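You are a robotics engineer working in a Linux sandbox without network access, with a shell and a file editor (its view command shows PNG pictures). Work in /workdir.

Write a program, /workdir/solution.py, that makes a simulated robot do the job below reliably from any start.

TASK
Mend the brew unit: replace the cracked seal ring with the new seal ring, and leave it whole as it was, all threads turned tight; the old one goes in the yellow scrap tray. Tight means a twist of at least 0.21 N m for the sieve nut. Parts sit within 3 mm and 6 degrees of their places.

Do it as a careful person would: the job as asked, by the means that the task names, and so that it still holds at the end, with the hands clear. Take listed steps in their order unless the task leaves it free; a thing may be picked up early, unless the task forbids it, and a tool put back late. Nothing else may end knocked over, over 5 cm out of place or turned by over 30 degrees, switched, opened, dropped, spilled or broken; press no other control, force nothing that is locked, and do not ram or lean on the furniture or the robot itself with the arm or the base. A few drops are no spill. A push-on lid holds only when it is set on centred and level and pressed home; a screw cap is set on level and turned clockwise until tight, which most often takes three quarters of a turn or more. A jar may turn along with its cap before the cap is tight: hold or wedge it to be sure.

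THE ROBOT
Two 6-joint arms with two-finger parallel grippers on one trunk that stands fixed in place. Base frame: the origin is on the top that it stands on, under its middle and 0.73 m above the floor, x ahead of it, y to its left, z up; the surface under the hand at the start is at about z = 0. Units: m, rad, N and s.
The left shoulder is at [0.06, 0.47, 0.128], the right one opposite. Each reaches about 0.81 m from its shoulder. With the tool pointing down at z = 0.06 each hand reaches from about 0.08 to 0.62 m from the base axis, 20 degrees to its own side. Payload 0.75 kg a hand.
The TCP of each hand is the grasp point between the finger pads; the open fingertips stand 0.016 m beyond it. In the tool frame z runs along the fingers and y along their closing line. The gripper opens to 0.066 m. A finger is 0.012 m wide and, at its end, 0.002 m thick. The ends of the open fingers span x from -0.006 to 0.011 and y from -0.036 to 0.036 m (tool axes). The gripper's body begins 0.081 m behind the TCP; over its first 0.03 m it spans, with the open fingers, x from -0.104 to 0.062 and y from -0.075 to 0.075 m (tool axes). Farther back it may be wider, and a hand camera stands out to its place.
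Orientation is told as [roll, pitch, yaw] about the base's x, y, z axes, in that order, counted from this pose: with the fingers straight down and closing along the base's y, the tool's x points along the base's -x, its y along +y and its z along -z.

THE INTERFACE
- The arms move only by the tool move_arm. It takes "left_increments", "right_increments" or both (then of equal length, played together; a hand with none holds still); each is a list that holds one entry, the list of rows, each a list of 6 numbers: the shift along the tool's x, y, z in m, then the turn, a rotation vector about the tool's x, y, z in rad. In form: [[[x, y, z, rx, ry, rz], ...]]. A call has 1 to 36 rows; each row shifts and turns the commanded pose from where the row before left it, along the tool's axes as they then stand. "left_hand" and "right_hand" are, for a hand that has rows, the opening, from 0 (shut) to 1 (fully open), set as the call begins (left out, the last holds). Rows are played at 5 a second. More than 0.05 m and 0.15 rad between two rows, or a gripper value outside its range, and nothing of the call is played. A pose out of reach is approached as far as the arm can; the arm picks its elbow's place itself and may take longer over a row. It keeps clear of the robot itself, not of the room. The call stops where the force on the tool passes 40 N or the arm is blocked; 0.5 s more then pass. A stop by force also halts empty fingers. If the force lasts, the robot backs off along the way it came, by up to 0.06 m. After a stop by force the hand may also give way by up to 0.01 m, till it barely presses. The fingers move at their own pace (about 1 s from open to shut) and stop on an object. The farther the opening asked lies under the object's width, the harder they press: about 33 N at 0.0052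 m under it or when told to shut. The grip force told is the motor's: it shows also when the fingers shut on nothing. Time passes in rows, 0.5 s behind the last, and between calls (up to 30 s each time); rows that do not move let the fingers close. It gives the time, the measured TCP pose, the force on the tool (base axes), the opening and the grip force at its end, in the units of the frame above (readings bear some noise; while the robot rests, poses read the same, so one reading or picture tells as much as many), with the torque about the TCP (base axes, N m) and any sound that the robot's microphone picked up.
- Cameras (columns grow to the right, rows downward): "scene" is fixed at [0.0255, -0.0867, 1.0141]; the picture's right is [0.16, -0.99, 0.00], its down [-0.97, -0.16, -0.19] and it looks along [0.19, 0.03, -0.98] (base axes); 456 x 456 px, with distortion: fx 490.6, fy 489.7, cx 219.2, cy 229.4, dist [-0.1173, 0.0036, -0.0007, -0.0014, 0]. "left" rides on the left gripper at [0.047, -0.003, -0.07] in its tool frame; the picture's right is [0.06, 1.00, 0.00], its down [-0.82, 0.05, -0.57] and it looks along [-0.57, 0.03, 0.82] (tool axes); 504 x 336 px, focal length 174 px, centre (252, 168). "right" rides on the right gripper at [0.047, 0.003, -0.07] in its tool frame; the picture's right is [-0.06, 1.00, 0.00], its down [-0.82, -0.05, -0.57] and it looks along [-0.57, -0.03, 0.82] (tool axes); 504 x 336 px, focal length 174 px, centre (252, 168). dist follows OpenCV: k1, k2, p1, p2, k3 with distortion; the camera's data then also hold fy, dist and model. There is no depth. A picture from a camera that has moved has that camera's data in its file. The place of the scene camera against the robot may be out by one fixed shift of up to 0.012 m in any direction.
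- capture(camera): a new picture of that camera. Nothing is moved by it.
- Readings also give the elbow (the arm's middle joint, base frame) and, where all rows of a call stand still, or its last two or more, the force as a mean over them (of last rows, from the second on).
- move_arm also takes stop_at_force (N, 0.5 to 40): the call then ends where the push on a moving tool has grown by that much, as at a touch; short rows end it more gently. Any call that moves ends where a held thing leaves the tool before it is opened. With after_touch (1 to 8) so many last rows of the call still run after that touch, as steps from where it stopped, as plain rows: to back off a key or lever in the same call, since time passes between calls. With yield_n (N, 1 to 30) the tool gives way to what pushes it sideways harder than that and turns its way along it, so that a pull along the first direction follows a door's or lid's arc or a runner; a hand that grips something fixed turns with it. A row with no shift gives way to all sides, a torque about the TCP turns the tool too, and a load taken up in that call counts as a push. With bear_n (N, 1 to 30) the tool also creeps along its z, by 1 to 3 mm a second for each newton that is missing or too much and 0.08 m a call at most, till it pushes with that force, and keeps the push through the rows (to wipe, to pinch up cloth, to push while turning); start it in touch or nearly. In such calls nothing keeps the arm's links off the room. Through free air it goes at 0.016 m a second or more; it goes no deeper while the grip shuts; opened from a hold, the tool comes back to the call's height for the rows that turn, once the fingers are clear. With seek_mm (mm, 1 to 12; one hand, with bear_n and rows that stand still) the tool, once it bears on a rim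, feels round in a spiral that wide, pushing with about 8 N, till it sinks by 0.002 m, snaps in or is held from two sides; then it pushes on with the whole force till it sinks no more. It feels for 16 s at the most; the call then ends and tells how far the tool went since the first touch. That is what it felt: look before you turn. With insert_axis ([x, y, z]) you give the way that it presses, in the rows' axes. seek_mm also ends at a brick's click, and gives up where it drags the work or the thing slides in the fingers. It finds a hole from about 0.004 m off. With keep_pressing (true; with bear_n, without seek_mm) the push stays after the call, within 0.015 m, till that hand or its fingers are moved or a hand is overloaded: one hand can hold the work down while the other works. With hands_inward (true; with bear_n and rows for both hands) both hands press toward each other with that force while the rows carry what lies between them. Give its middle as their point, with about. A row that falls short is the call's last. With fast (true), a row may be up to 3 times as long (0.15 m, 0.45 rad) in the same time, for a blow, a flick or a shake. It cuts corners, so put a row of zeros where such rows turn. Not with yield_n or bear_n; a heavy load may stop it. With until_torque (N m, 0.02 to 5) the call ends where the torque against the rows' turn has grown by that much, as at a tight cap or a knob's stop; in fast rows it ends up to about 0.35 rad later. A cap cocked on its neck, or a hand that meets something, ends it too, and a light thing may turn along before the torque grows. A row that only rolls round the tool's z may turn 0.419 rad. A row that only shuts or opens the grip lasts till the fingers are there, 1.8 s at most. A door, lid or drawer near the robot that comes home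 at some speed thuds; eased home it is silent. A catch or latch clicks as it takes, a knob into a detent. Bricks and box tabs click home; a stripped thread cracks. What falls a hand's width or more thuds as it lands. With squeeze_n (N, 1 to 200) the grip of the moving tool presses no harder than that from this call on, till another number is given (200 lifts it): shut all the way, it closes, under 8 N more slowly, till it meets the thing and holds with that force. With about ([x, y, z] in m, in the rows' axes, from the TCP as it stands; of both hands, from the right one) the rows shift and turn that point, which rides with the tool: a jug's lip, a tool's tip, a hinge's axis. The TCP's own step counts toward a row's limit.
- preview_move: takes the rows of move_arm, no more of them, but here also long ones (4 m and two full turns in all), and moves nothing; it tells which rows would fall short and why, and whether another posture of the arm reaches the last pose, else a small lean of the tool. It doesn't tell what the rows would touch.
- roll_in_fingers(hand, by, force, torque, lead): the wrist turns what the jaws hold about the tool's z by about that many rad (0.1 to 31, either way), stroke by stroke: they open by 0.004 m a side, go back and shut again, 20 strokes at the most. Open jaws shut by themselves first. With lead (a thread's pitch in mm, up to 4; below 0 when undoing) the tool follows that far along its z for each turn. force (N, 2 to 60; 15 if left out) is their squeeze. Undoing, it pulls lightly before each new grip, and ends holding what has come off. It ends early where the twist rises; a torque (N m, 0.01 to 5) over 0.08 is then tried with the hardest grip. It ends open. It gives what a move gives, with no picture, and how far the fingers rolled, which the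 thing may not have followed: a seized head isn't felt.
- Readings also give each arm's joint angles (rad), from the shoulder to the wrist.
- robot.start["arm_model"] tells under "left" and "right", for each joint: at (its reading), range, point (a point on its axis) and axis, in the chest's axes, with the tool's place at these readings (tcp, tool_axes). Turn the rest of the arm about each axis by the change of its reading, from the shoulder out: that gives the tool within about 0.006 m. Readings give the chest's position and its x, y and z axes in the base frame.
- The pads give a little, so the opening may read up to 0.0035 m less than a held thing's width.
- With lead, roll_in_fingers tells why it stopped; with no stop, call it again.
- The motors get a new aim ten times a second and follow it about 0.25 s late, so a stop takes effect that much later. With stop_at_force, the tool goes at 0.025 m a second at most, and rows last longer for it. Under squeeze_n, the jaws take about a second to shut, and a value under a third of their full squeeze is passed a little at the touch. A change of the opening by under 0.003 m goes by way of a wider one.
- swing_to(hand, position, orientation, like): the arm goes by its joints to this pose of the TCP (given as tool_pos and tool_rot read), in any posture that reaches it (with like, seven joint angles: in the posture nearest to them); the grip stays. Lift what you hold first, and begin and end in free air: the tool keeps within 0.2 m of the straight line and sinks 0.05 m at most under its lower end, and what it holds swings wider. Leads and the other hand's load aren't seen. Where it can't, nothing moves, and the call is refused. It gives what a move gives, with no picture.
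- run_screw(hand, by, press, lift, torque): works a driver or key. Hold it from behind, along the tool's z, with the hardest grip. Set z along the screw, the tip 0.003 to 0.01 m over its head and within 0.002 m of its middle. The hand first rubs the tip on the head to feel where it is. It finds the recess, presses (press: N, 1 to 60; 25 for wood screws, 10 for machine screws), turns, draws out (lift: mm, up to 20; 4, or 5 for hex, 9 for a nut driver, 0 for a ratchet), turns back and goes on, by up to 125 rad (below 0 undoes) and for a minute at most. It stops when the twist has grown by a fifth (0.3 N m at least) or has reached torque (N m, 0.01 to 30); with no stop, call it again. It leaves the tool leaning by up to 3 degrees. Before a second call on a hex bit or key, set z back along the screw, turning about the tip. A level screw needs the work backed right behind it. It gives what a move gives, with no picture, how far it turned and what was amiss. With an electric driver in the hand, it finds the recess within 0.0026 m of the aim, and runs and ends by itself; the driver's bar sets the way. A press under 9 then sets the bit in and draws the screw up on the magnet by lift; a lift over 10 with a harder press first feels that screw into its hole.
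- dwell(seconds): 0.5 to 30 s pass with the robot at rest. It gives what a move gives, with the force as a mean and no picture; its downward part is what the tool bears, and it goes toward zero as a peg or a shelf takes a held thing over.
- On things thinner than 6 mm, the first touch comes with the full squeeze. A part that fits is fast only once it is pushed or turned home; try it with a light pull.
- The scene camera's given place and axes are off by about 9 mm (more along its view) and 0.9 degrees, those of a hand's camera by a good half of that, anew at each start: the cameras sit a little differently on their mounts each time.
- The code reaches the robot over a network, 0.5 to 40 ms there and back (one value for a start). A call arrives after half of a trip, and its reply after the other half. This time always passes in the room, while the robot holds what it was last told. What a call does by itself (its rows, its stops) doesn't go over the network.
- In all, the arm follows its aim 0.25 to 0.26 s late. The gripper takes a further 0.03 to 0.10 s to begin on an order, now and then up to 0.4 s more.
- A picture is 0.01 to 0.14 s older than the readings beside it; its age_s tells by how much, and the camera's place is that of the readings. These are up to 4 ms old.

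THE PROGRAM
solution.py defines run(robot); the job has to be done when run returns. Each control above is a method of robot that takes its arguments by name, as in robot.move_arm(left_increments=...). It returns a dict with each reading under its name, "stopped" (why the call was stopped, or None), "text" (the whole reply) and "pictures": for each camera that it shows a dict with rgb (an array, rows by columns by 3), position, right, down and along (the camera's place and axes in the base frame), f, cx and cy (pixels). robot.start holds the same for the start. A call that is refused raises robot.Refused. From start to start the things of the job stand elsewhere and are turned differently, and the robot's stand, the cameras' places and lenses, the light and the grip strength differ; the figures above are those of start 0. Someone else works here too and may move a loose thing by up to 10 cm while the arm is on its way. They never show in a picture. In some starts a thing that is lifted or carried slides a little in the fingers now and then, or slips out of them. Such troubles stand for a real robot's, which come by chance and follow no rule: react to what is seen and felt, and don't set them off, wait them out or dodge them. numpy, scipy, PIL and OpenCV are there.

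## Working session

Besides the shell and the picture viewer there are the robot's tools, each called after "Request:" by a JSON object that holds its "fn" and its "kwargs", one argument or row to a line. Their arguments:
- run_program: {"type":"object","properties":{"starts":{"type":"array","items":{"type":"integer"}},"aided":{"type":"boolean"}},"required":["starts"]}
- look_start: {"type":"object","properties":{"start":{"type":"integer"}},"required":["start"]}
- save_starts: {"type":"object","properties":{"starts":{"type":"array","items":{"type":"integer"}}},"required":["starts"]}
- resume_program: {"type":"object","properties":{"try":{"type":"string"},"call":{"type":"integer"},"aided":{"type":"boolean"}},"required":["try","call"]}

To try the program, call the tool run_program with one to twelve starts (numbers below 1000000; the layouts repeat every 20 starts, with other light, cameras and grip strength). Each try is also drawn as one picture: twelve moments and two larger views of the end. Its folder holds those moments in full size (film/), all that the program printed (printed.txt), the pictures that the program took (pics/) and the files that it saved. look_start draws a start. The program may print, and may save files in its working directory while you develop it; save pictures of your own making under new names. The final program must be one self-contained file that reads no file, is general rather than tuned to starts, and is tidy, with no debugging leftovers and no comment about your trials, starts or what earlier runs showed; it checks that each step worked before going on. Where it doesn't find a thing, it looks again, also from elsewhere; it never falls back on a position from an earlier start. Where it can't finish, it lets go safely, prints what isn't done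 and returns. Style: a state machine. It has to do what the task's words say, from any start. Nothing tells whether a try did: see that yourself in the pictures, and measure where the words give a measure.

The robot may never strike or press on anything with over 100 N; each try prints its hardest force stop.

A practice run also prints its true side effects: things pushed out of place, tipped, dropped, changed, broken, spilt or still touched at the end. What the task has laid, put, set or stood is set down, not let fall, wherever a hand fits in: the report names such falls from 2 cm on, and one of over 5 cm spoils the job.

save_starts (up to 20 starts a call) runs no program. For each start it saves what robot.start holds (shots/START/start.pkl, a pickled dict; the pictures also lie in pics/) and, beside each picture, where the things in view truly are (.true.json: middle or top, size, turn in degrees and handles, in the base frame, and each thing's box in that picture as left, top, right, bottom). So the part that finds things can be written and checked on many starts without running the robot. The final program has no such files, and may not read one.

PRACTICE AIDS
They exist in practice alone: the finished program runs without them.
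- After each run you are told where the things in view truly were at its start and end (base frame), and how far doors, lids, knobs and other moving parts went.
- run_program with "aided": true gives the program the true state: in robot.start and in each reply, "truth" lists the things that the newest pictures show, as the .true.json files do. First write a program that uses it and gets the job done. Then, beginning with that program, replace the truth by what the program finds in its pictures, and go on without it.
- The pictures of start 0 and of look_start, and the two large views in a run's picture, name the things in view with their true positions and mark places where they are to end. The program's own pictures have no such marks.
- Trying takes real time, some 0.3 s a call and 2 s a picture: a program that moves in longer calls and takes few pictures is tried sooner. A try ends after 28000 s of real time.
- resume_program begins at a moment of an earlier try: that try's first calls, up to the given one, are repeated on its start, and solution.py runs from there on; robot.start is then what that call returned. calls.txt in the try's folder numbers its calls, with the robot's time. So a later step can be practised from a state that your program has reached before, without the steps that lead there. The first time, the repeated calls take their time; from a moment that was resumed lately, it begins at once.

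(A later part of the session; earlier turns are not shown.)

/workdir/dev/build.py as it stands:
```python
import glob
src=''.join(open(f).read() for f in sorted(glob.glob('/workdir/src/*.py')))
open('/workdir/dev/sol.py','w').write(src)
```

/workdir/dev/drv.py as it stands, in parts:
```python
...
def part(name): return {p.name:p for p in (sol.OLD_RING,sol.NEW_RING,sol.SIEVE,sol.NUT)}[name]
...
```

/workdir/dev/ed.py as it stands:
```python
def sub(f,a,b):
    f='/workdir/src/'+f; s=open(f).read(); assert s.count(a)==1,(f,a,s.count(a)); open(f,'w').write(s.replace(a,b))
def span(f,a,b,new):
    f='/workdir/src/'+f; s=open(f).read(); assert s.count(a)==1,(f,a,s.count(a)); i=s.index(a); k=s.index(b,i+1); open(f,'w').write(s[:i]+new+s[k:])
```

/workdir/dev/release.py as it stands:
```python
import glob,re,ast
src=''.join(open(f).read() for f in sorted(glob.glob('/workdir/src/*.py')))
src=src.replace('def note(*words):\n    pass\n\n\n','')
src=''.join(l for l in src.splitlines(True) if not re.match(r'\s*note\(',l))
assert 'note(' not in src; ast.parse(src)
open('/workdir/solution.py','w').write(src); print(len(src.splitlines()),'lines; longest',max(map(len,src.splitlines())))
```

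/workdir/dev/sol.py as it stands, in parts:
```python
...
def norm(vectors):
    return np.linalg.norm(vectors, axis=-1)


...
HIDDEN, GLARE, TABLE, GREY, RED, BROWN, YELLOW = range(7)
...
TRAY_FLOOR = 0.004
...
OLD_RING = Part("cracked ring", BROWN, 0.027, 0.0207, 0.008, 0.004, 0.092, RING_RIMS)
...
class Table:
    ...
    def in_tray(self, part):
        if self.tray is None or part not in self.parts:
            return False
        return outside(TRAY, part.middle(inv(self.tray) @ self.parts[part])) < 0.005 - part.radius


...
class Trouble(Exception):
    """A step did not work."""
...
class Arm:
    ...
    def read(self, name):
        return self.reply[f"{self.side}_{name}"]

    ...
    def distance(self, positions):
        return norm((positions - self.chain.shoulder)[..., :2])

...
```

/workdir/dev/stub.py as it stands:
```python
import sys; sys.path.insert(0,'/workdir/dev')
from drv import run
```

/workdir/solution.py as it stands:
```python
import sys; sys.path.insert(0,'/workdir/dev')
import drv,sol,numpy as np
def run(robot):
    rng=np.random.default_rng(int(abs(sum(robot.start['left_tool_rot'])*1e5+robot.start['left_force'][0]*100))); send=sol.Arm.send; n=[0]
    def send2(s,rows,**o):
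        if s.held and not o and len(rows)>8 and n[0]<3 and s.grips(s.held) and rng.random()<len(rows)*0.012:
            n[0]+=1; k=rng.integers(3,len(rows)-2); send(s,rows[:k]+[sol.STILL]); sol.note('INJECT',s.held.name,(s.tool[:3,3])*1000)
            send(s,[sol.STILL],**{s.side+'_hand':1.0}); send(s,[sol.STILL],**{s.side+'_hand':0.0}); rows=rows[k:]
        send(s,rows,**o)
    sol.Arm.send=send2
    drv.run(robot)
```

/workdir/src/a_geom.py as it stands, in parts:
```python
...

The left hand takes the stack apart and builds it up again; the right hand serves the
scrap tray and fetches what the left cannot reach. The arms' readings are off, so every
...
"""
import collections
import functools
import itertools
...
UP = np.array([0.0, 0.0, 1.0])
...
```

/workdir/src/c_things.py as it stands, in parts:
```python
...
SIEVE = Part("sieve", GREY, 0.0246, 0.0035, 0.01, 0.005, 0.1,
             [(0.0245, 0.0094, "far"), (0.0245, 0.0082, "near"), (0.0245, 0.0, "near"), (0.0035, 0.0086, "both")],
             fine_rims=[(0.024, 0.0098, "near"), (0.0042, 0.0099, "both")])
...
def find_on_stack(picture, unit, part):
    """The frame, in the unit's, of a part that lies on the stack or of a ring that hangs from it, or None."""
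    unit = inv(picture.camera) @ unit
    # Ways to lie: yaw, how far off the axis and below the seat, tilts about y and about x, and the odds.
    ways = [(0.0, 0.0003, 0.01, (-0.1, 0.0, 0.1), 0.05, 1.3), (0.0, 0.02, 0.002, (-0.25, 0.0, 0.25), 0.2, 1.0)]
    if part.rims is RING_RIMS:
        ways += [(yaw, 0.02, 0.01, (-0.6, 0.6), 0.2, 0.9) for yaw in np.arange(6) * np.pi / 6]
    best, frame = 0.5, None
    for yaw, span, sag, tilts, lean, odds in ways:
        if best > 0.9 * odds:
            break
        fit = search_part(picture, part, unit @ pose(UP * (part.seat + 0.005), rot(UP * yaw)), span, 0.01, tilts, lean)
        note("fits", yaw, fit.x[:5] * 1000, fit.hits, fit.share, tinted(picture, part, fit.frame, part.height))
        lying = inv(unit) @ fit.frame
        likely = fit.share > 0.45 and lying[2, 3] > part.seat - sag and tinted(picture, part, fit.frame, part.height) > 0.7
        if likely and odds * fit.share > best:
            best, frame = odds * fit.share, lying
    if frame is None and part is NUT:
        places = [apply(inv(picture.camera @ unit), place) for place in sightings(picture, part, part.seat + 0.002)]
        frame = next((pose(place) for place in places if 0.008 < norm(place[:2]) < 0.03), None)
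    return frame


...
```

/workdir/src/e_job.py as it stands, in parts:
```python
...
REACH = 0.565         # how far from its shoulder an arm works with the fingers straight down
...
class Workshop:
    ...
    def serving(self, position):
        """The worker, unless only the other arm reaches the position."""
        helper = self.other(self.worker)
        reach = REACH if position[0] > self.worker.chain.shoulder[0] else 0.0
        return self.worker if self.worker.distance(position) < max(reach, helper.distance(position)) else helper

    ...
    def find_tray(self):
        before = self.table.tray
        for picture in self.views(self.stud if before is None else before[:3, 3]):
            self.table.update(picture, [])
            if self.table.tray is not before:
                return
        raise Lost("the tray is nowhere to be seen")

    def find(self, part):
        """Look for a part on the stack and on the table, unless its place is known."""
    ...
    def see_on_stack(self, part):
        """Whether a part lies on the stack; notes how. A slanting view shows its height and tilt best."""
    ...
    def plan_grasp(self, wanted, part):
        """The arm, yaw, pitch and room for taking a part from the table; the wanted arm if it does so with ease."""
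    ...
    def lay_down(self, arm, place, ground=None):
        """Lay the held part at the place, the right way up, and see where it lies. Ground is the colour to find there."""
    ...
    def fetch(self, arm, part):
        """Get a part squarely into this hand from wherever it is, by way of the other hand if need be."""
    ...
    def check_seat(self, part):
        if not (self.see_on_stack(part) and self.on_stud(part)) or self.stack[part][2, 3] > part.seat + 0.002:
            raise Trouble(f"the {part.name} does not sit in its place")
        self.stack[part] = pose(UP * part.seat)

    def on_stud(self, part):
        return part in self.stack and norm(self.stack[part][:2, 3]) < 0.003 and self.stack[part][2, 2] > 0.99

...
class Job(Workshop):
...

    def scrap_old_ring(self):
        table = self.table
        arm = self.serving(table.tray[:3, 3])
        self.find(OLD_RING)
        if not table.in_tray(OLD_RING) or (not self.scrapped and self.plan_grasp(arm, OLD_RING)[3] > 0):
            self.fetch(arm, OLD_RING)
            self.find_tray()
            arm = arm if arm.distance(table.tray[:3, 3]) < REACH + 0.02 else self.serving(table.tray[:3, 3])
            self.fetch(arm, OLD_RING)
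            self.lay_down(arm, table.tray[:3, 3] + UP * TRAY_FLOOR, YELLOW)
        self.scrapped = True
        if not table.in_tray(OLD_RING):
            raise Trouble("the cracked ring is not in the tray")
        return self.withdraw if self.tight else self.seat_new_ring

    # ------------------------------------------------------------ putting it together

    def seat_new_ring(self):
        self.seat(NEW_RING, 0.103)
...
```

```bash
cd /workdir/dev; cat > /tmp/e.py <<'E'
import sys; sys.path.insert(0,'/workdir/dev')
from ed import *
span('e_job.py','    def scrap_old_ring(','        return self.withdraw if self.tight','''    def scrap_old_ring(self):
        """Lay the cracked ring in the tray. If it slipped in, it is laid anew, provided the fingers fit round it."""
        table = self.table
        self.find(OLD_RING)
        arm = self.serving(table.tray[:3, 3])
        slipped_in = table.in_tray(OLD_RING) and not self.scrapped
        self.scrapped = table.in_tray(OLD_RING)
        if not self.scrapped or (slipped_in and self.plan_grasp(arm, OLD_RING)[3] > 0):
            self.fetch(arm, OLD_RING)
            self.find_tray()
            arm = arm if arm.distance(table.tray[:3, 3]) < REACH + 0.02 else self.serving(table.tray[:3, 3])
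            self.fetch(arm, OLD_RING)
            self.lay_down(arm, table.tray[:3, 3] + UP * TRAY_FLOOR, YELLOW)
            self.find(OLD_RING)
            self.scrapped = table.in_tray(OLD_RING)
        if not self.scrapped:
            raise Trouble("the cracked ring is not in the tray")
''')
span('a_geom.py','The left hand takes','"""\nimport collections','''A state machine (Job) finds the unit, unscrews the nut, lifts off the sieve, lays the cracked
ring in the scrap tray, seats the new ring and the sieve, and turns the nut tight.

The arm nearer to the unit works on it; the other serves what that arm cannot reach. The arms'
readings are off, so every grasp and every fit is guided by edges measured in the hand cameras.
''')
E
python3 /tmp/e.py; python3 build.py; cp -r ../src keep/src_044; cp stub.py ../solution.py
```

```text
(no output)
```

Request:
{"fn": "run_program", "kwargs": {
  "starts": [46,47,48,49,50,51,52,53,54,55,56,57],
  "aided": true
}}

```text
start 46: the program ran to its end; ended at 482 s after 256 calls; force stops 0; side effects: none; picture: runs/044_start46/film.png
truly, at the start (base frame, m): new seal ring middle [0.118, 0.15, 0.004], turned -132.0 degrees; shower sieve middle [0.21, 0.09, 0.105], turned -90.0 degrees; sieve nut middle [0.21, 0.09, 0.118], turned -90.0 degrees; cracked seal ring middle [0.21, 0.09, 0.096], turned -90.0 degrees; yellow scrap tray top [0.097, -0.171, 0.004], turned -53.0 degrees; leaflet middle [0.447, 0.122, 0.133], turned -74.0 degrees; scrap tray middle [0.097, -0.171, 0.013], turned -53.0 degrees; notepad middle [0.47, 0.52, 0.004], turned -83.0 degrees
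truly, at the end (base frame, m): new seal ring middle [0.21, 0.09, 0.096], turned 78.0 degrees; shower sieve middle [0.211, 0.09, 0.105], turned -83.0 degrees; sieve nut middle [0.21, 0.09, 0.118], turned 16.0 degrees; cracked seal ring middle [0.097, -0.173, 0.008], turned -90.0 degrees; yellow scrap tray top [0.097, -0.171, 0.004], turned -53.0 degrees; scrap tray middle [0.097, -0.171, 0.013], turned -53.0 degrees; leaflet middle [0.447, 0.122, 0.133], turned -74.0 degrees; notepad middle [0.47, 0.52, 0.004], turned -83.0 degrees
The brew unit is mended.

start 47: the program ran to its end; ended at 528 s after 281 calls; force stops 0; side effects: none; picture: runs/044_start47/film.png
truly, at the start (base frame, m): new seal ring middle [0.138, 0.153, 0.004], turned 7.0 degrees; shower sieve middle [0.26, 0.14, 0.105], turned -90.0 degrees; sieve nut middle [0.26, 0.14, 0.118], turned -90.0 degrees; cracked seal ring middle [0.26, 0.14, 0.096], turned -90.0 degrees; yellow scrap tray top [0.367, -0.182, 0.004], turned -62.0 degrees; leaflet middle [0.46, 0.184, 0.133], turned -96.0 degrees; scrap tray middle [0.367, -0.182, 0.013], turned -62.0 degrees; notepad middle [0.52, 0.57, 0.004], turned -83.0 degrees
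truly, at the end (base frame, m): new seal ring middle [0.26, 0.14, 0.096], turned -169.0 degrees; shower sieve middle [0.26, 0.14, 0.105], turned -98.0 degrees; sieve nut middle [0.26, 0.14, 0.118], turned 12.0 degrees; cracked seal ring middle [0.365, -0.183, 0.008], turned -83.0 degrees; yellow scrap tray top [0.366, -0.183, 0.004], turned -62.0 degrees; leaflet middle [0.46, 0.184, 0.133], turned -96.0 degrees; scrap tray middle [0.366, -0.183, 0.013], turned -62.0 degrees
The brew unit is mended.

start 48: the program ran to its end; ended at 473 s after 275 calls; force stops 0; side effects: none; picture: runs/044_start48/film.png
truly, at the start (base frame, m): new seal ring middle [0.16, -0.091, 0.004], turned -34.0 degrees; shower sieve middle [0.31, 0.14, 0.105], turned -90.0 degrees; sieve nut middle [0.31, 0.14, 0.118], turned -90.0 degrees; cracked seal ring middle [0.31, 0.14, 0.096], turned -90.0 degrees; yellow scrap tray top [0.398, -0.08, 0.004], turned -89.0 degrees; scrap tray middle [0.398, -0.08, 0.013], turned -89.0 degrees; leaflet middle [0.641, 0.208, 0.133], turned -87.0 degrees
truly, at the end (base frame, m): new seal ring middle [0.31, 0.14, 0.096], turned -34.0 degrees; shower sieve middle [0.31, 0.14, 0.105], turned -89.0 degrees; sieve nut middle [0.31, 0.14, 0.118], turned -5.0 degrees; cracked seal ring middle [0.395, -0.08, 0.008], turned -93.0 degrees; yellow scrap tray top [0.398, -0.08, 0.004], turned -89.0 degrees; scrap tray middle [0.398, -0.08, 0.013], turned -89.0 degrees
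The brew unit is mended.

start 49: the program ran to its end; ended at 492 s after 264 calls; force stops 0; side effects: none; picture: runs/044_start49/film.png
truly, at the start (base frame, m): new seal ring middle [0.123, -0.057, 0.004], turned 64.0 degrees; shower sieve middle [0.21, 0.14, 0.105], turned -90.0 degrees; sieve nut middle [0.21, 0.14, 0.118], turned -90.0 degrees; cracked seal ring middle [0.21, 0.14, 0.096], turned -90.0 degrees; yellow scrap tray top [0.324, -0.118, 0.004], turned -5.0 degrees; leaflet middle [0.447, 0.176, 0.133], turned -90.0 degrees; scrap tray middle [0.324, -0.118, 0.013], turned -5.0 degrees
truly, at the end (base frame, m): new seal ring middle [0.21, 0.14, 0.096], turned 55.0 degrees; shower sieve middle [0.209, 0.141, 0.105], turned -83.0 degrees; sieve nut middle [0.21, 0.14, 0.118], turned 13.0 degrees; cracked seal ring middle [0.327, -0.125, 0.008], turned -19.0 degrees; yellow scrap tray top [0.327, -0.121, 0.004], turned -6.0 degrees; leaflet middle [0.447, 0.176, 0.133], turned -90.0 degrees; scrap tray middle [0.327, -0.121, 0.013], turned -6.0 degrees
The brew unit is mended.

start 50: the program ran to its end; ended at 524 s after 296 calls; force stops 0; side effects: none; picture: runs/044_start50/film.png
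truly, at the start (base frame, m): new seal ring middle [0.141, -0.158, 0.004], turned 25.0 degrees; shower sieve middle [0.21, 0.09, 0.105], turned -90.0 degrees; sieve nut middle [0.21, 0.09, 0.118], turned -90.0 degrees; cracked seal ring middle [0.21, 0.09, 0.096], turned -90.0 degrees; yellow scrap tray top [0.268, -0.225, 0.004], turned -109.0 degrees; leaflet middle [0.46, 0.01, 0.133], turned -88.0 degrees; scrap tray middle [0.268, -0.225, 0.013], turned -109.0 degrees
truly, at the end (base frame, m): new seal ring middle [0.21, 0.09, 0.096], turned 23.0 degrees; shower sieve middle [0.21, 0.09, 0.105], turned -80.0 degrees; sieve nut middle [0.21, 0.09, 0.118], turned 17.0 degrees; cracked seal ring middle [0.267, -0.227, 0.008], turned -88.0 degrees; yellow scrap tray top [0.267, -0.225, 0.004], turned -109.0 degrees; scrap tray middle [0.267, -0.225, 0.013], turned -109.0 degrees; notepad middle [0.47, 0.52, 0.004], turned -83.0 degrees; leaflet middle [0.46, 0.01, 0.133], turned -88.0 degrees
The brew unit is mended.

start 51: the program ran to its end; ended at 522 s after 304 calls; force stops 0; side effects: none; picture: runs/044_start51/film.png
truly, at the start (base frame, m): new seal ring middle [0.218, -0.059, 0.004], turned -147.0 degrees; shower sieve middle [0.31, 0.14, 0.105], turned -90.0 degrees; sieve nut middle [0.31, 0.14, 0.118], turned -90.0 degrees; cracked seal ring middle [0.31, 0.14, 0.096], turned -90.0 degrees; yellow scrap tray top [0.418, -0.158, 0.004], turned -93.0 degrees; leaflet middle [0.562, 0.146, 0.133], turned -86.0 degrees; scrap tray middle [0.418, -0.158, 0.013], turned -93.0 degrees
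truly, at the end (base frame, m): new seal ring middle [0.31, 0.14, 0.096], turned -168.0 degrees; shower sieve middle [0.31, 0.14, 0.105], turned -89.0 degrees; sieve nut middle [0.31, 0.14, 0.118], turned 6.0 degrees; cracked seal ring middle [0.416, -0.16, 0.008], turned -83.0 degrees; yellow scrap tray top [0.418, -0.158, 0.004], turned -93.0 degrees; scrap tray middle [0.418, -0.158, 0.013], turned -93.0 degrees; leaflet middle [0.562, 0.146, 0.133], turned -86.0 degrees
seat_sieve: the sieve does not sit in its place
The brew unit is mended.

start 52: the program ran to its end; ended at 489 s after 280 calls; force stops 0; side effects: none; picture: runs/044_start52/film.png
truly, at the start (base frame, m): new seal ring middle [0.194, 0.011, 0.004], turned -10.0 degrees; shower sieve middle [0.31, 0.14, 0.105], turned -90.0 degrees; sieve nut middle [0.31, 0.14, 0.118], turned -90.0 degrees; cracked seal ring middle [0.31, 0.14, 0.096], turned -90.0 degrees; yellow scrap tray top [0.319, -0.083, 0.004], turned -93.0 degrees; scrap tray middle [0.319, -0.083, 0.013], turned -93.0 degrees; leaflet middle [0.597, 0.141, 0.133], turned -85.0 degrees
truly, at the end (base frame, m): new seal ring middle [0.31, 0.14, 0.096], turned -10.0 degrees; shower sieve middle [0.31, 0.14, 0.105], turned 159.0 degrees; sieve nut middle [0.31, 0.14, 0.118], turned 7.0 degrees; cracked seal ring middle [0.318, -0.082, 0.008], turned -62.0 degrees; yellow scrap tray top [0.319, -0.083, 0.004], turned -93.0 degrees; scrap tray middle [0.319, -0.083, 0.013], turned -93.0 degrees
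seat_sieve: the sieve is not in the hand
The brew unit is mended.

start 53: the program ran to its end; ended at 478 s after 275 calls; force stops 0; side effects: none; picture: runs/044_start53/film.png
truly, at the start (base frame, m): new seal ring middle [0.047, -0.145, 0.004], turned -160.0 degrees; shower sieve middle [0.21, 0.04, 0.105], turned -90.0 degrees; sieve nut middle [0.21, 0.04, 0.118], turned -90.0 degrees; cracked seal ring middle [0.21, 0.04, 0.096], turned -90.0 degrees; yellow scrap tray top [0.254, -0.231, 0.004], turned -97.0 degrees; scrap tray middle [0.254, -0.231, 0.013], turned -97.0 degrees; notepad middle [0.47, 0.47, 0.004], turned -83.0 degrees; leaflet middle [0.463, -0.09, 0.133], turned -92.0 degrees
truly, at the end (base frame, m): new seal ring middle [0.21, 0.04, 0.096], turned -106.0 degrees; shower sieve middle [0.21, 0.04, 0.105], turned -96.0 degrees; sieve nut middle [0.21, 0.04, 0.118], turned 14.0 degrees; cracked seal ring middle [0.252, -0.234, 0.008], turned -87.0 degrees; yellow scrap tray top [0.254, -0.231, 0.004], turned -97.0 degrees; scrap tray middle [0.254, -0.231, 0.013], turned -97.0 degrees; leaflet middle [0.463, -0.09, 0.133], turned -92.0 degrees; notepad middle [0.47, 0.47, 0.004], turned -83.0 degrees
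The brew unit is mended.

start 54: the program ran to its end; ended at 470 s after 260 calls; force stops 0; side effects: none; picture: runs/044_start54/film.png
truly, at the start (base frame, m): new seal ring middle [0.128, -0.017, 0.004], turned 4.0 degrees; shower sieve middle [0.31, 0.14, 0.105], turned -90.0 degrees; sieve nut middle [0.31, 0.14, 0.118], turned -90.0 degrees; cracked seal ring middle [0.31, 0.14, 0.096], turned -90.0 degrees; yellow scrap tray top [0.377, -0.127, 0.004], turned -101.0 degrees; scrap tray middle [0.377, -0.127, 0.013], turned -101.0 degrees; leaflet middle [0.618, 0.135, 0.133], turned -97.0 degrees
truly, at the end (base frame, m): new seal ring middle [0.31, 0.14, 0.096], turned 11.0 degrees; shower sieve middle [0.309, 0.14, 0.105], turned -90.0 degrees; sieve nut middle [0.31, 0.14, 0.118], turned 7.0 degrees; cracked seal ring middle [0.376, -0.127, 0.008], turned 88.0 degrees; yellow scrap tray top [0.377, -0.127, 0.004], turned -101.0 degrees; scrap tray middle [0.377, -0.127, 0.013], turned -101.0 degrees
The brew unit is mended.

start 55: the program ran to its end; ended at 474 s after 269 calls; force stops 0; side effects: none; picture: runs/044_start55/film.png
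truly, at the start (base frame, m): new seal ring middle [0.124, -0.066, 0.004], turned 78.0 degrees; shower sieve middle [0.26, 0.14, 0.105], turned -90.0 degrees; sieve nut middle [0.26, 0.14, 0.118], turned -90.0 degrees; cracked seal ring middle [0.26, 0.14, 0.096], turned -90.0 degrees; yellow scrap tray top [0.225, -0.216, 0.004], turned -122.0 degrees; leaflet middle [0.517, 0.099, 0.133], turned -92.0 degrees; scrap tray middle [0.225, -0.216, 0.013], turned -122.0 degrees
truly, at the end (base frame, m): new seal ring middle [0.259, 0.14, 0.096], turned 104.0 degrees; shower sieve middle [0.261, 0.14, 0.105], turned -90.0 degrees; sieve nut middle [0.26, 0.14, 0.118], turned 13.0 degrees; cracked seal ring middle [0.222, -0.219, 0.008], turned -95.0 degrees; yellow scrap tray top [0.225, -0.216, 0.004], turned -122.0 degrees; scrap tray middle [0.225, -0.216, 0.013], turned -122.0 degrees; leaflet middle [0.517, 0.099, 0.133], turned -92.0 degrees
The brew unit is mended.

start 56: the program ran to its end; ended at 486 s after 271 calls; force stops 0; side effects: none; picture: runs/044_start56/film.png
truly, at the start (base frame, m): new seal ring middle [0.179, -0.128, 0.004], turned 125.0 degrees; shower sieve middle [0.26, 0.14, 0.105], turned -90.0 degrees; sieve nut middle [0.26, 0.14, 0.118], turned -90.0 degrees; cracked seal ring middle [0.26, 0.14, 0.096], turned -90.0 degrees; yellow scrap tray top [0.347, -0.201, 0.004], turned -71.0 degrees; leaflet middle [0.532, 0.147, 0.133], turned -81.0 degrees; scrap tray middle [0.347, -0.201, 0.013], turned -71.0 degrees
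truly, at the end (base frame, m): new seal ring middle [0.26, 0.14, 0.096], turned -169.0 degrees; shower sieve middle [0.26, 0.14, 0.105], turned -98.0 degrees; sieve nut middle [0.26, 0.14, 0.118], turned 13.0 degrees; cracked seal ring middle [0.347, -0.2, 0.008], turned -99.0 degrees; yellow scrap tray top [0.347, -0.201, 0.004], turned -71.0 degrees; scrap tray middle [0.347, -0.201, 0.013], turned -71.0 degrees; leaflet middle [0.532, 0.147, 0.133], turned -81.0 degrees
The brew unit is mended.

start 57: the program ran to its end; ended at 519 s after 301 calls; force stops 0; side effects: none; picture: runs/044_start57/film.png
truly, at the start (base frame, m): new seal ring middle [0.163, -0.195, 0.004], turned -9.0 degrees; shower sieve middle [0.26, 0.14, 0.105], turned -90.0 degrees; sieve nut middle [0.26, 0.14, 0.118], turned -90.0 degrees; cracked seal ring middle [0.26, 0.14, 0.096], turned -90.0 degrees; yellow scrap tray top [0.314, -0.144, 0.004], turned -126.0 degrees; scrap tray middle [0.314, -0.144, 0.013], turned -126.0 degrees; leaflet middle [0.554, 0.033, 0.133], turned -83.0 degrees
truly, at the end (base frame, m): new seal ring middle [0.26, 0.14, 0.096], turned -10.0 degrees; shower sieve middle [0.26, 0.14, 0.105], turned -166.0 degrees; sieve nut middle [0.26, 0.14, 0.118], turned 11.0 degrees; cracked seal ring middle [0.313, -0.146, 0.008], turned -115.0 degrees; yellow scrap tray top [0.314, -0.144, 0.004], turned -126.0 degrees; scrap tray middle [0.314, -0.144, 0.013], turned -126.0 degrees
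seat_sieve: the sieve is not in the hand
The brew unit is mended.
```

```bash
cd /workdir/dev; grep -B9 "TROUBLE the sieve does not sit" ../runs/044_start51/notes.txt | sed 's/  */ /g' | cut -c1-150; cat > t20.py <<'E'
import glob,re,numpy as np,collections
np.set_printoptions(precision=2,suppress=True)
S=collections.defaultdict(list)
for d in glob.glob('/workdir/runs/04[1-9]*/notes.txt'):
    for l in open(d):
        l=l.split('|')[0]; w=l.split(); num=[float(x) for x in re.findall(r'-?\d+\.?\d*',' '.join(w[3:]))]
        if len(w)<5: continue
        if w[3]=='STATE': st=w[4]
        if w[3]=='stack' and len(num)==5: S['stack',st,w[4]].append([np.hypot(*num[:2]),num[2],np.hypot(*num[3:])])
        if w[3]=='unit': S['unit'].append([np.linalg.norm(num[:3]),num[3]])
        if w[3]=='measure': S['measure'].append([num[0],np.linalg.norm(num[1:4])])
        if w[3]=='held': S['held',w[4]].append([num[4]])
        if w[3]=='grasp': S['grasp'].append([np.linalg.norm(num)])
        if w[3]=='ground': num+=[0]*7; S['ground'].append([(num[0]+num[1]+num[6])/48])
        if w[3]=='tight': S['tight'].append([max(num[1:]),len(num)-2])
for k,v in S.items(): print(k,len(v),*np.percentile(v,[0,5,50,95,100],0).T)
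E
python3 t20.py
```

```text
c174 p33 t315 unit [ 0.4 -0.1 0.9] 0.9 
c174 p33 t315 align sieve [ 0. 0.4 -0.8 1.6 0.7] 
c176 p34 t317 held sieve [ 0. -0. -0.1] 78 0.64 [-0.2 -0. -0.7 -1.1 45.5] 84 | sieve(310, 140, 105, 1)
c176 p34 t317 unit [ 0.8 -0.3 0.4] 0.94 
c176 p34 t317 align sieve [-0.5 -0.1 -0.9 2.4 4.6] 
c180 p35 t322 unit [-0.4 -0.3 0.9] 0.96 | sieve(310, 140, 105, 0)
c180 p35 t322 fits 0.0 [ 0. -0. -2.9 -15.9 -14.3] 63 0.66 1.0 
c180 p35 t322 fits 0.0 [ 0.7 0. -3.7 -20.1 -21.5] 63 0.67 1.0 
c180 p35 t322 stack sieve [ 0.1 -0.1 102.1 -15.9 -14.3] 
c180 p35 t322 TROUBLE the sieve does not sit in its place 
measure 102 [0.8  0.84 0.88 0.94 0.95] [0.14 0.32 1.05 4.94 8.25]
unit 798 [0.   0.22 0.66 1.46 1.97] [0.86 0.9  0.96 0.99 1.  ]
('stack', 'unscrew_nut', 'nut') 34 [0.1  0.14 0.5  0.67 0.78] [109.6  109.8  110.1  110.53 110.8 ] [18.3  21.67 31.77 48.16 67.77]
('held', 'nut') 148 [0.43 0.68 0.8  0.94 0.97]
grasp 283 [0.14 0.35 0.71 1.25 2.12]
('held', 'sieve') 186 [0.57 0.62 0.72 0.82 0.87]
('held', 'cracked') 65 [0.71 0.76 0.84 0.92 0.94]
ground 32 [1. 1. 1. 1. 1.]
('held', 'new') 145 [0.5  0.62 0.78 0.86 0.9 ]
('stack', 'seat_new_ring', 'new') 38 [ 0.1   0.14  0.36  2.55 11.81] [91.4  91.69 92.05 93.02 95.1 ] [ 26.8   30.29  43.28  66.19 471.38]
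('stack', 'seat_sieve', 'sieve') 36 [0.   0.14 0.51 0.73 0.9 ] [ 97.9   98.28 100.2  101.75 102.1 ] [  3.77  11.75  43.87  88.18 103.75]
('stack', 'run_nut_down', 'nut') 64 [0.14 0.22 0.45 0.8  1.1 ] [103.5  109.81 111.05 115.98 116.2 ] [ 16.99  22.63  33.86  60.46 124.51]
tight 34 [35. 36. 40. 44. 45.] [ 1.  2.  4. 10. 12.]
('stack', 'tighten_nut', 'nut') 33 [0.22 0.22 0.45 0.8  4.9 ] [106.6  109.7  110.1  110.34 110.4 ] [17.76 20.17 33.48 60.71 88.07]
```

```bash
cd /workdir/dev; cat > /tmp/e.py <<'E'
import sys; sys.path.insert(0,'/workdir/dev')
from ed import *
sub('e_job.py','''        if not (self.see_on_stack(part) and self.on_stud(part)) or self.stack[part][2, 3] > part.seat + 0.002:''',
'''        highest = part.seat + (0.003 if part is SIEVE else 0.002)
        if not (self.see_on_stack(part) and self.on_stud(part) and self.stack[part][2, 3] < highest):''')
sub('c_things.py','(0.0, 0.0003, 0.01, (-0.1','(0.0, 0.0003, 0.004, (-0.1')
E
python3 /tmp/e.py; python3 build.py; python3 release.py; cd ..; python3 -m pyflakes solution.py 2>&1 | head; awk 'length>120{print FILENAME":"FNR": "$0}' src/*.py | grep -v "note("; python3 - <<'E'
import ast,re
s=open('/workdir/solution.py').read(); t=ast.parse(s)
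names={n.name for n in ast.walk(t) if isinstance(n,(ast.FunctionDef,ast.ClassDef))}|{x.id for n in t.body if isinstance(n,ast.Assign) for x in ast.walk(n.targets[0]) if isinstance(x,ast.Name)}|{n.attr for n in ast.walk(t) if isinstance(n,ast.Attribute) and isinstance(n.ctx,ast.Store)}
print('unused',[n for n in names if len(re.findall(r'\b'+n+r'\b',s))<2])
print([w for w in ('truth','open(','pickle','start 0','trial','debug','sleep') if w in s])
E
```

```text
1611 lines; longest 127
python3.13: No module named pyflakes
src/b_edges.py:92:         return np.select([self.free == 0, blue > 1.11 * red, ~warm & (soft[..., 0] > 252), ~warm, hue < 0.22, hue < 0.52],
src/b_edges.py:115:         profile = np.mean([cv2.remap(self.tones, grid + shift * along, None, cv2.INTER_CUBIC, None, cv2.BORDER_REPLICATE)
src/c_things.py:149:     patch = cv2.morphologyEx((picture.colours_at(cells) == NUT.colour).astype(np.uint8), cv2.MORPH_CLOSE, np.ones((5, 5)))
src/c_things.py:209:         likely = fit.share > 0.45 and lying[2, 3] > part.seat - sag and tinted(picture, part, fit.frame, part.height) > 0.7
src/c_things.py:321:                 frame = search_lying(picture, part, place, relief[cell_of(place)][self.MARGINS < part.radius + 0.006].any())
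src/e_job.py:56:         line, yaws, pitches = (np.linspace(*ends, count) for ends in ((start, position), (arm.yaw, yaw), (arm.pitch, pitch)))
src/e_job.py:67:             way = min((line + np.outer(np.sin(np.linspace(0, np.pi, count)), [bow, 0, 0]) for bow in (0, 0.04, 0.08, 0.12)),
src/e_job.py:104:         return np.where(usable, np.minimum(self.table.room(relief, tools), arm.elbow_room(position, TURNS, pitch)), -0.04)
src/e_job.py:250:         lying = pose(part.middle(frame), rot(UP * arm.yaw) @ rot([0, tilt, 0]) @ rot([-skew, 0, 0])) @ pose(-UP * part.waist)
src/e_job.py:253:         arm.square = arm.grips_across(part) and norm(frame[:2, 2]) < 0.05 and (part not in self.stack or self.on_stud(part))
src/e_job.py:305:         elif norm((part.middle(frame) - place)[:2]) < min(room + 0.003, 0.02) and abs(frame[:3, 2] @ arm.tool[:3, 1]) < 0.25:
src/e_job.py:332:         """Lay the held part at the place, the right way up, and see where it lies. Ground is the colour to find there."""
src/e_job.py:334:         yaw, pitch, room = self.best_attitude(arm, place + UP * part.grasp, self.table.relief(), arm.upright + PITCHES[:7])
src/e_job.py:415:         self.visit(arm, self.stud + UP * (STUD_TOP + 0.012 + part.radius * norm(arm.hold[:2, 2]) + part.grasp), self.stack_yaw)
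unused []
[]
```

```bash
cd /workdir; awk 'length>120{print FILENAME":"FNR": "$0}' src/*.py; cat dev/release.py; wc -l solution.py
```

```text
src/b_edges.py:92:         return np.select([self.free == 0, blue > 1.11 * red, ~warm & (soft[..., 0] > 252), ~warm, hue < 0.22, hue < 0.52],
src/b_edges.py:115:         profile = np.mean([cv2.remap(self.tones, grid + shift * along, None, cv2.INTER_CUBIC, None, cv2.BORDER_REPLICATE)
src/c_things.py:149:     patch = cv2.morphologyEx((picture.colours_at(cells) == NUT.colour).astype(np.uint8), cv2.MORPH_CLOSE, np.ones((5, 5)))
src/c_things.py:209:         likely = fit.share > 0.45 and lying[2, 3] > part.seat - sag and tinted(picture, part, fit.frame, part.height) > 0.7
src/c_things.py:321:                 frame = search_lying(picture, part, place, relief[cell_of(place)][self.MARGINS < part.radius + 0.006].any())
src/e_job.py:56:         line, yaws, pitches = (np.linspace(*ends, count) for ends in ((start, position), (arm.yaw, yaw), (arm.pitch, pitch)))
src/e_job.py:67:             way = min((line + np.outer(np.sin(np.linspace(0, np.pi, count)), [bow, 0, 0]) for bow in (0, 0.04, 0.08, 0.12)),
src/e_job.py:104:         return np.where(usable, np.minimum(self.table.room(relief, tools), arm.elbow_room(position, TURNS, pitch)), -0.04)
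src/e_job.py:250:         lying = pose(part.middle(frame), rot(UP * arm.yaw) @ rot([0, tilt, 0]) @ rot([-skew, 0, 0])) @ pose(-UP * part.waist)
src/e_job.py:253:         arm.square = arm.grips_across(part) and norm(frame[:2, 2]) < 0.05 and (part not in self.stack or self.on_stud(part))
src/e_job.py:305:         elif norm((part.middle(frame) - place)[:2]) < min(room + 0.003, 0.02) and abs(frame[:3, 2] @ arm.tool[:3, 1]) < 0.25:
src/e_job.py:332:         """Lay the held part at the place, the right way up, and see where it lies. Ground is the colour to find there."""
src/e_job.py:334:         yaw, pitch, room = self.best_attitude(arm, place + UP * part.grasp, self.table.relief(), arm.upright + PITCHES[:7])
src/e_job.py:415:         self.visit(arm, self.stud + UP * (STUD_TOP + 0.012 + part.radius * norm(arm.hold[:2, 2]) + part.grasp), self.stack_yaw)
src/e_job.py:596:             note("undo", (arm.tool[:3, 3] - place) * 1000, arm.read("force"), arm.read("wrist_torque"), arm.reply["stopped"])
src/e_job.py:673:             note("down", (arm.tool[:3, 3] - place) * 1000, arm.read("force"), arm.read("wrist_torque"), arm.reply["stopped"])
import glob,re,ast
src=''.join(open(f).read() for f in sorted(glob.glob('/workdir/src/*.py')))
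src=src.replace('def note(*words):\n    pass\n\n\n','')
src=''.join(l for l in src.splitlines(True) if not re.match(r'\s*note\(',l))
assert 'note(' not in src; ast.parse(src)
open('/workdir/solution.py','w').write(src); print(len(src.splitlines()),'lines; longest',max(map(len,src.splitlines())))
1611 solution.py
```

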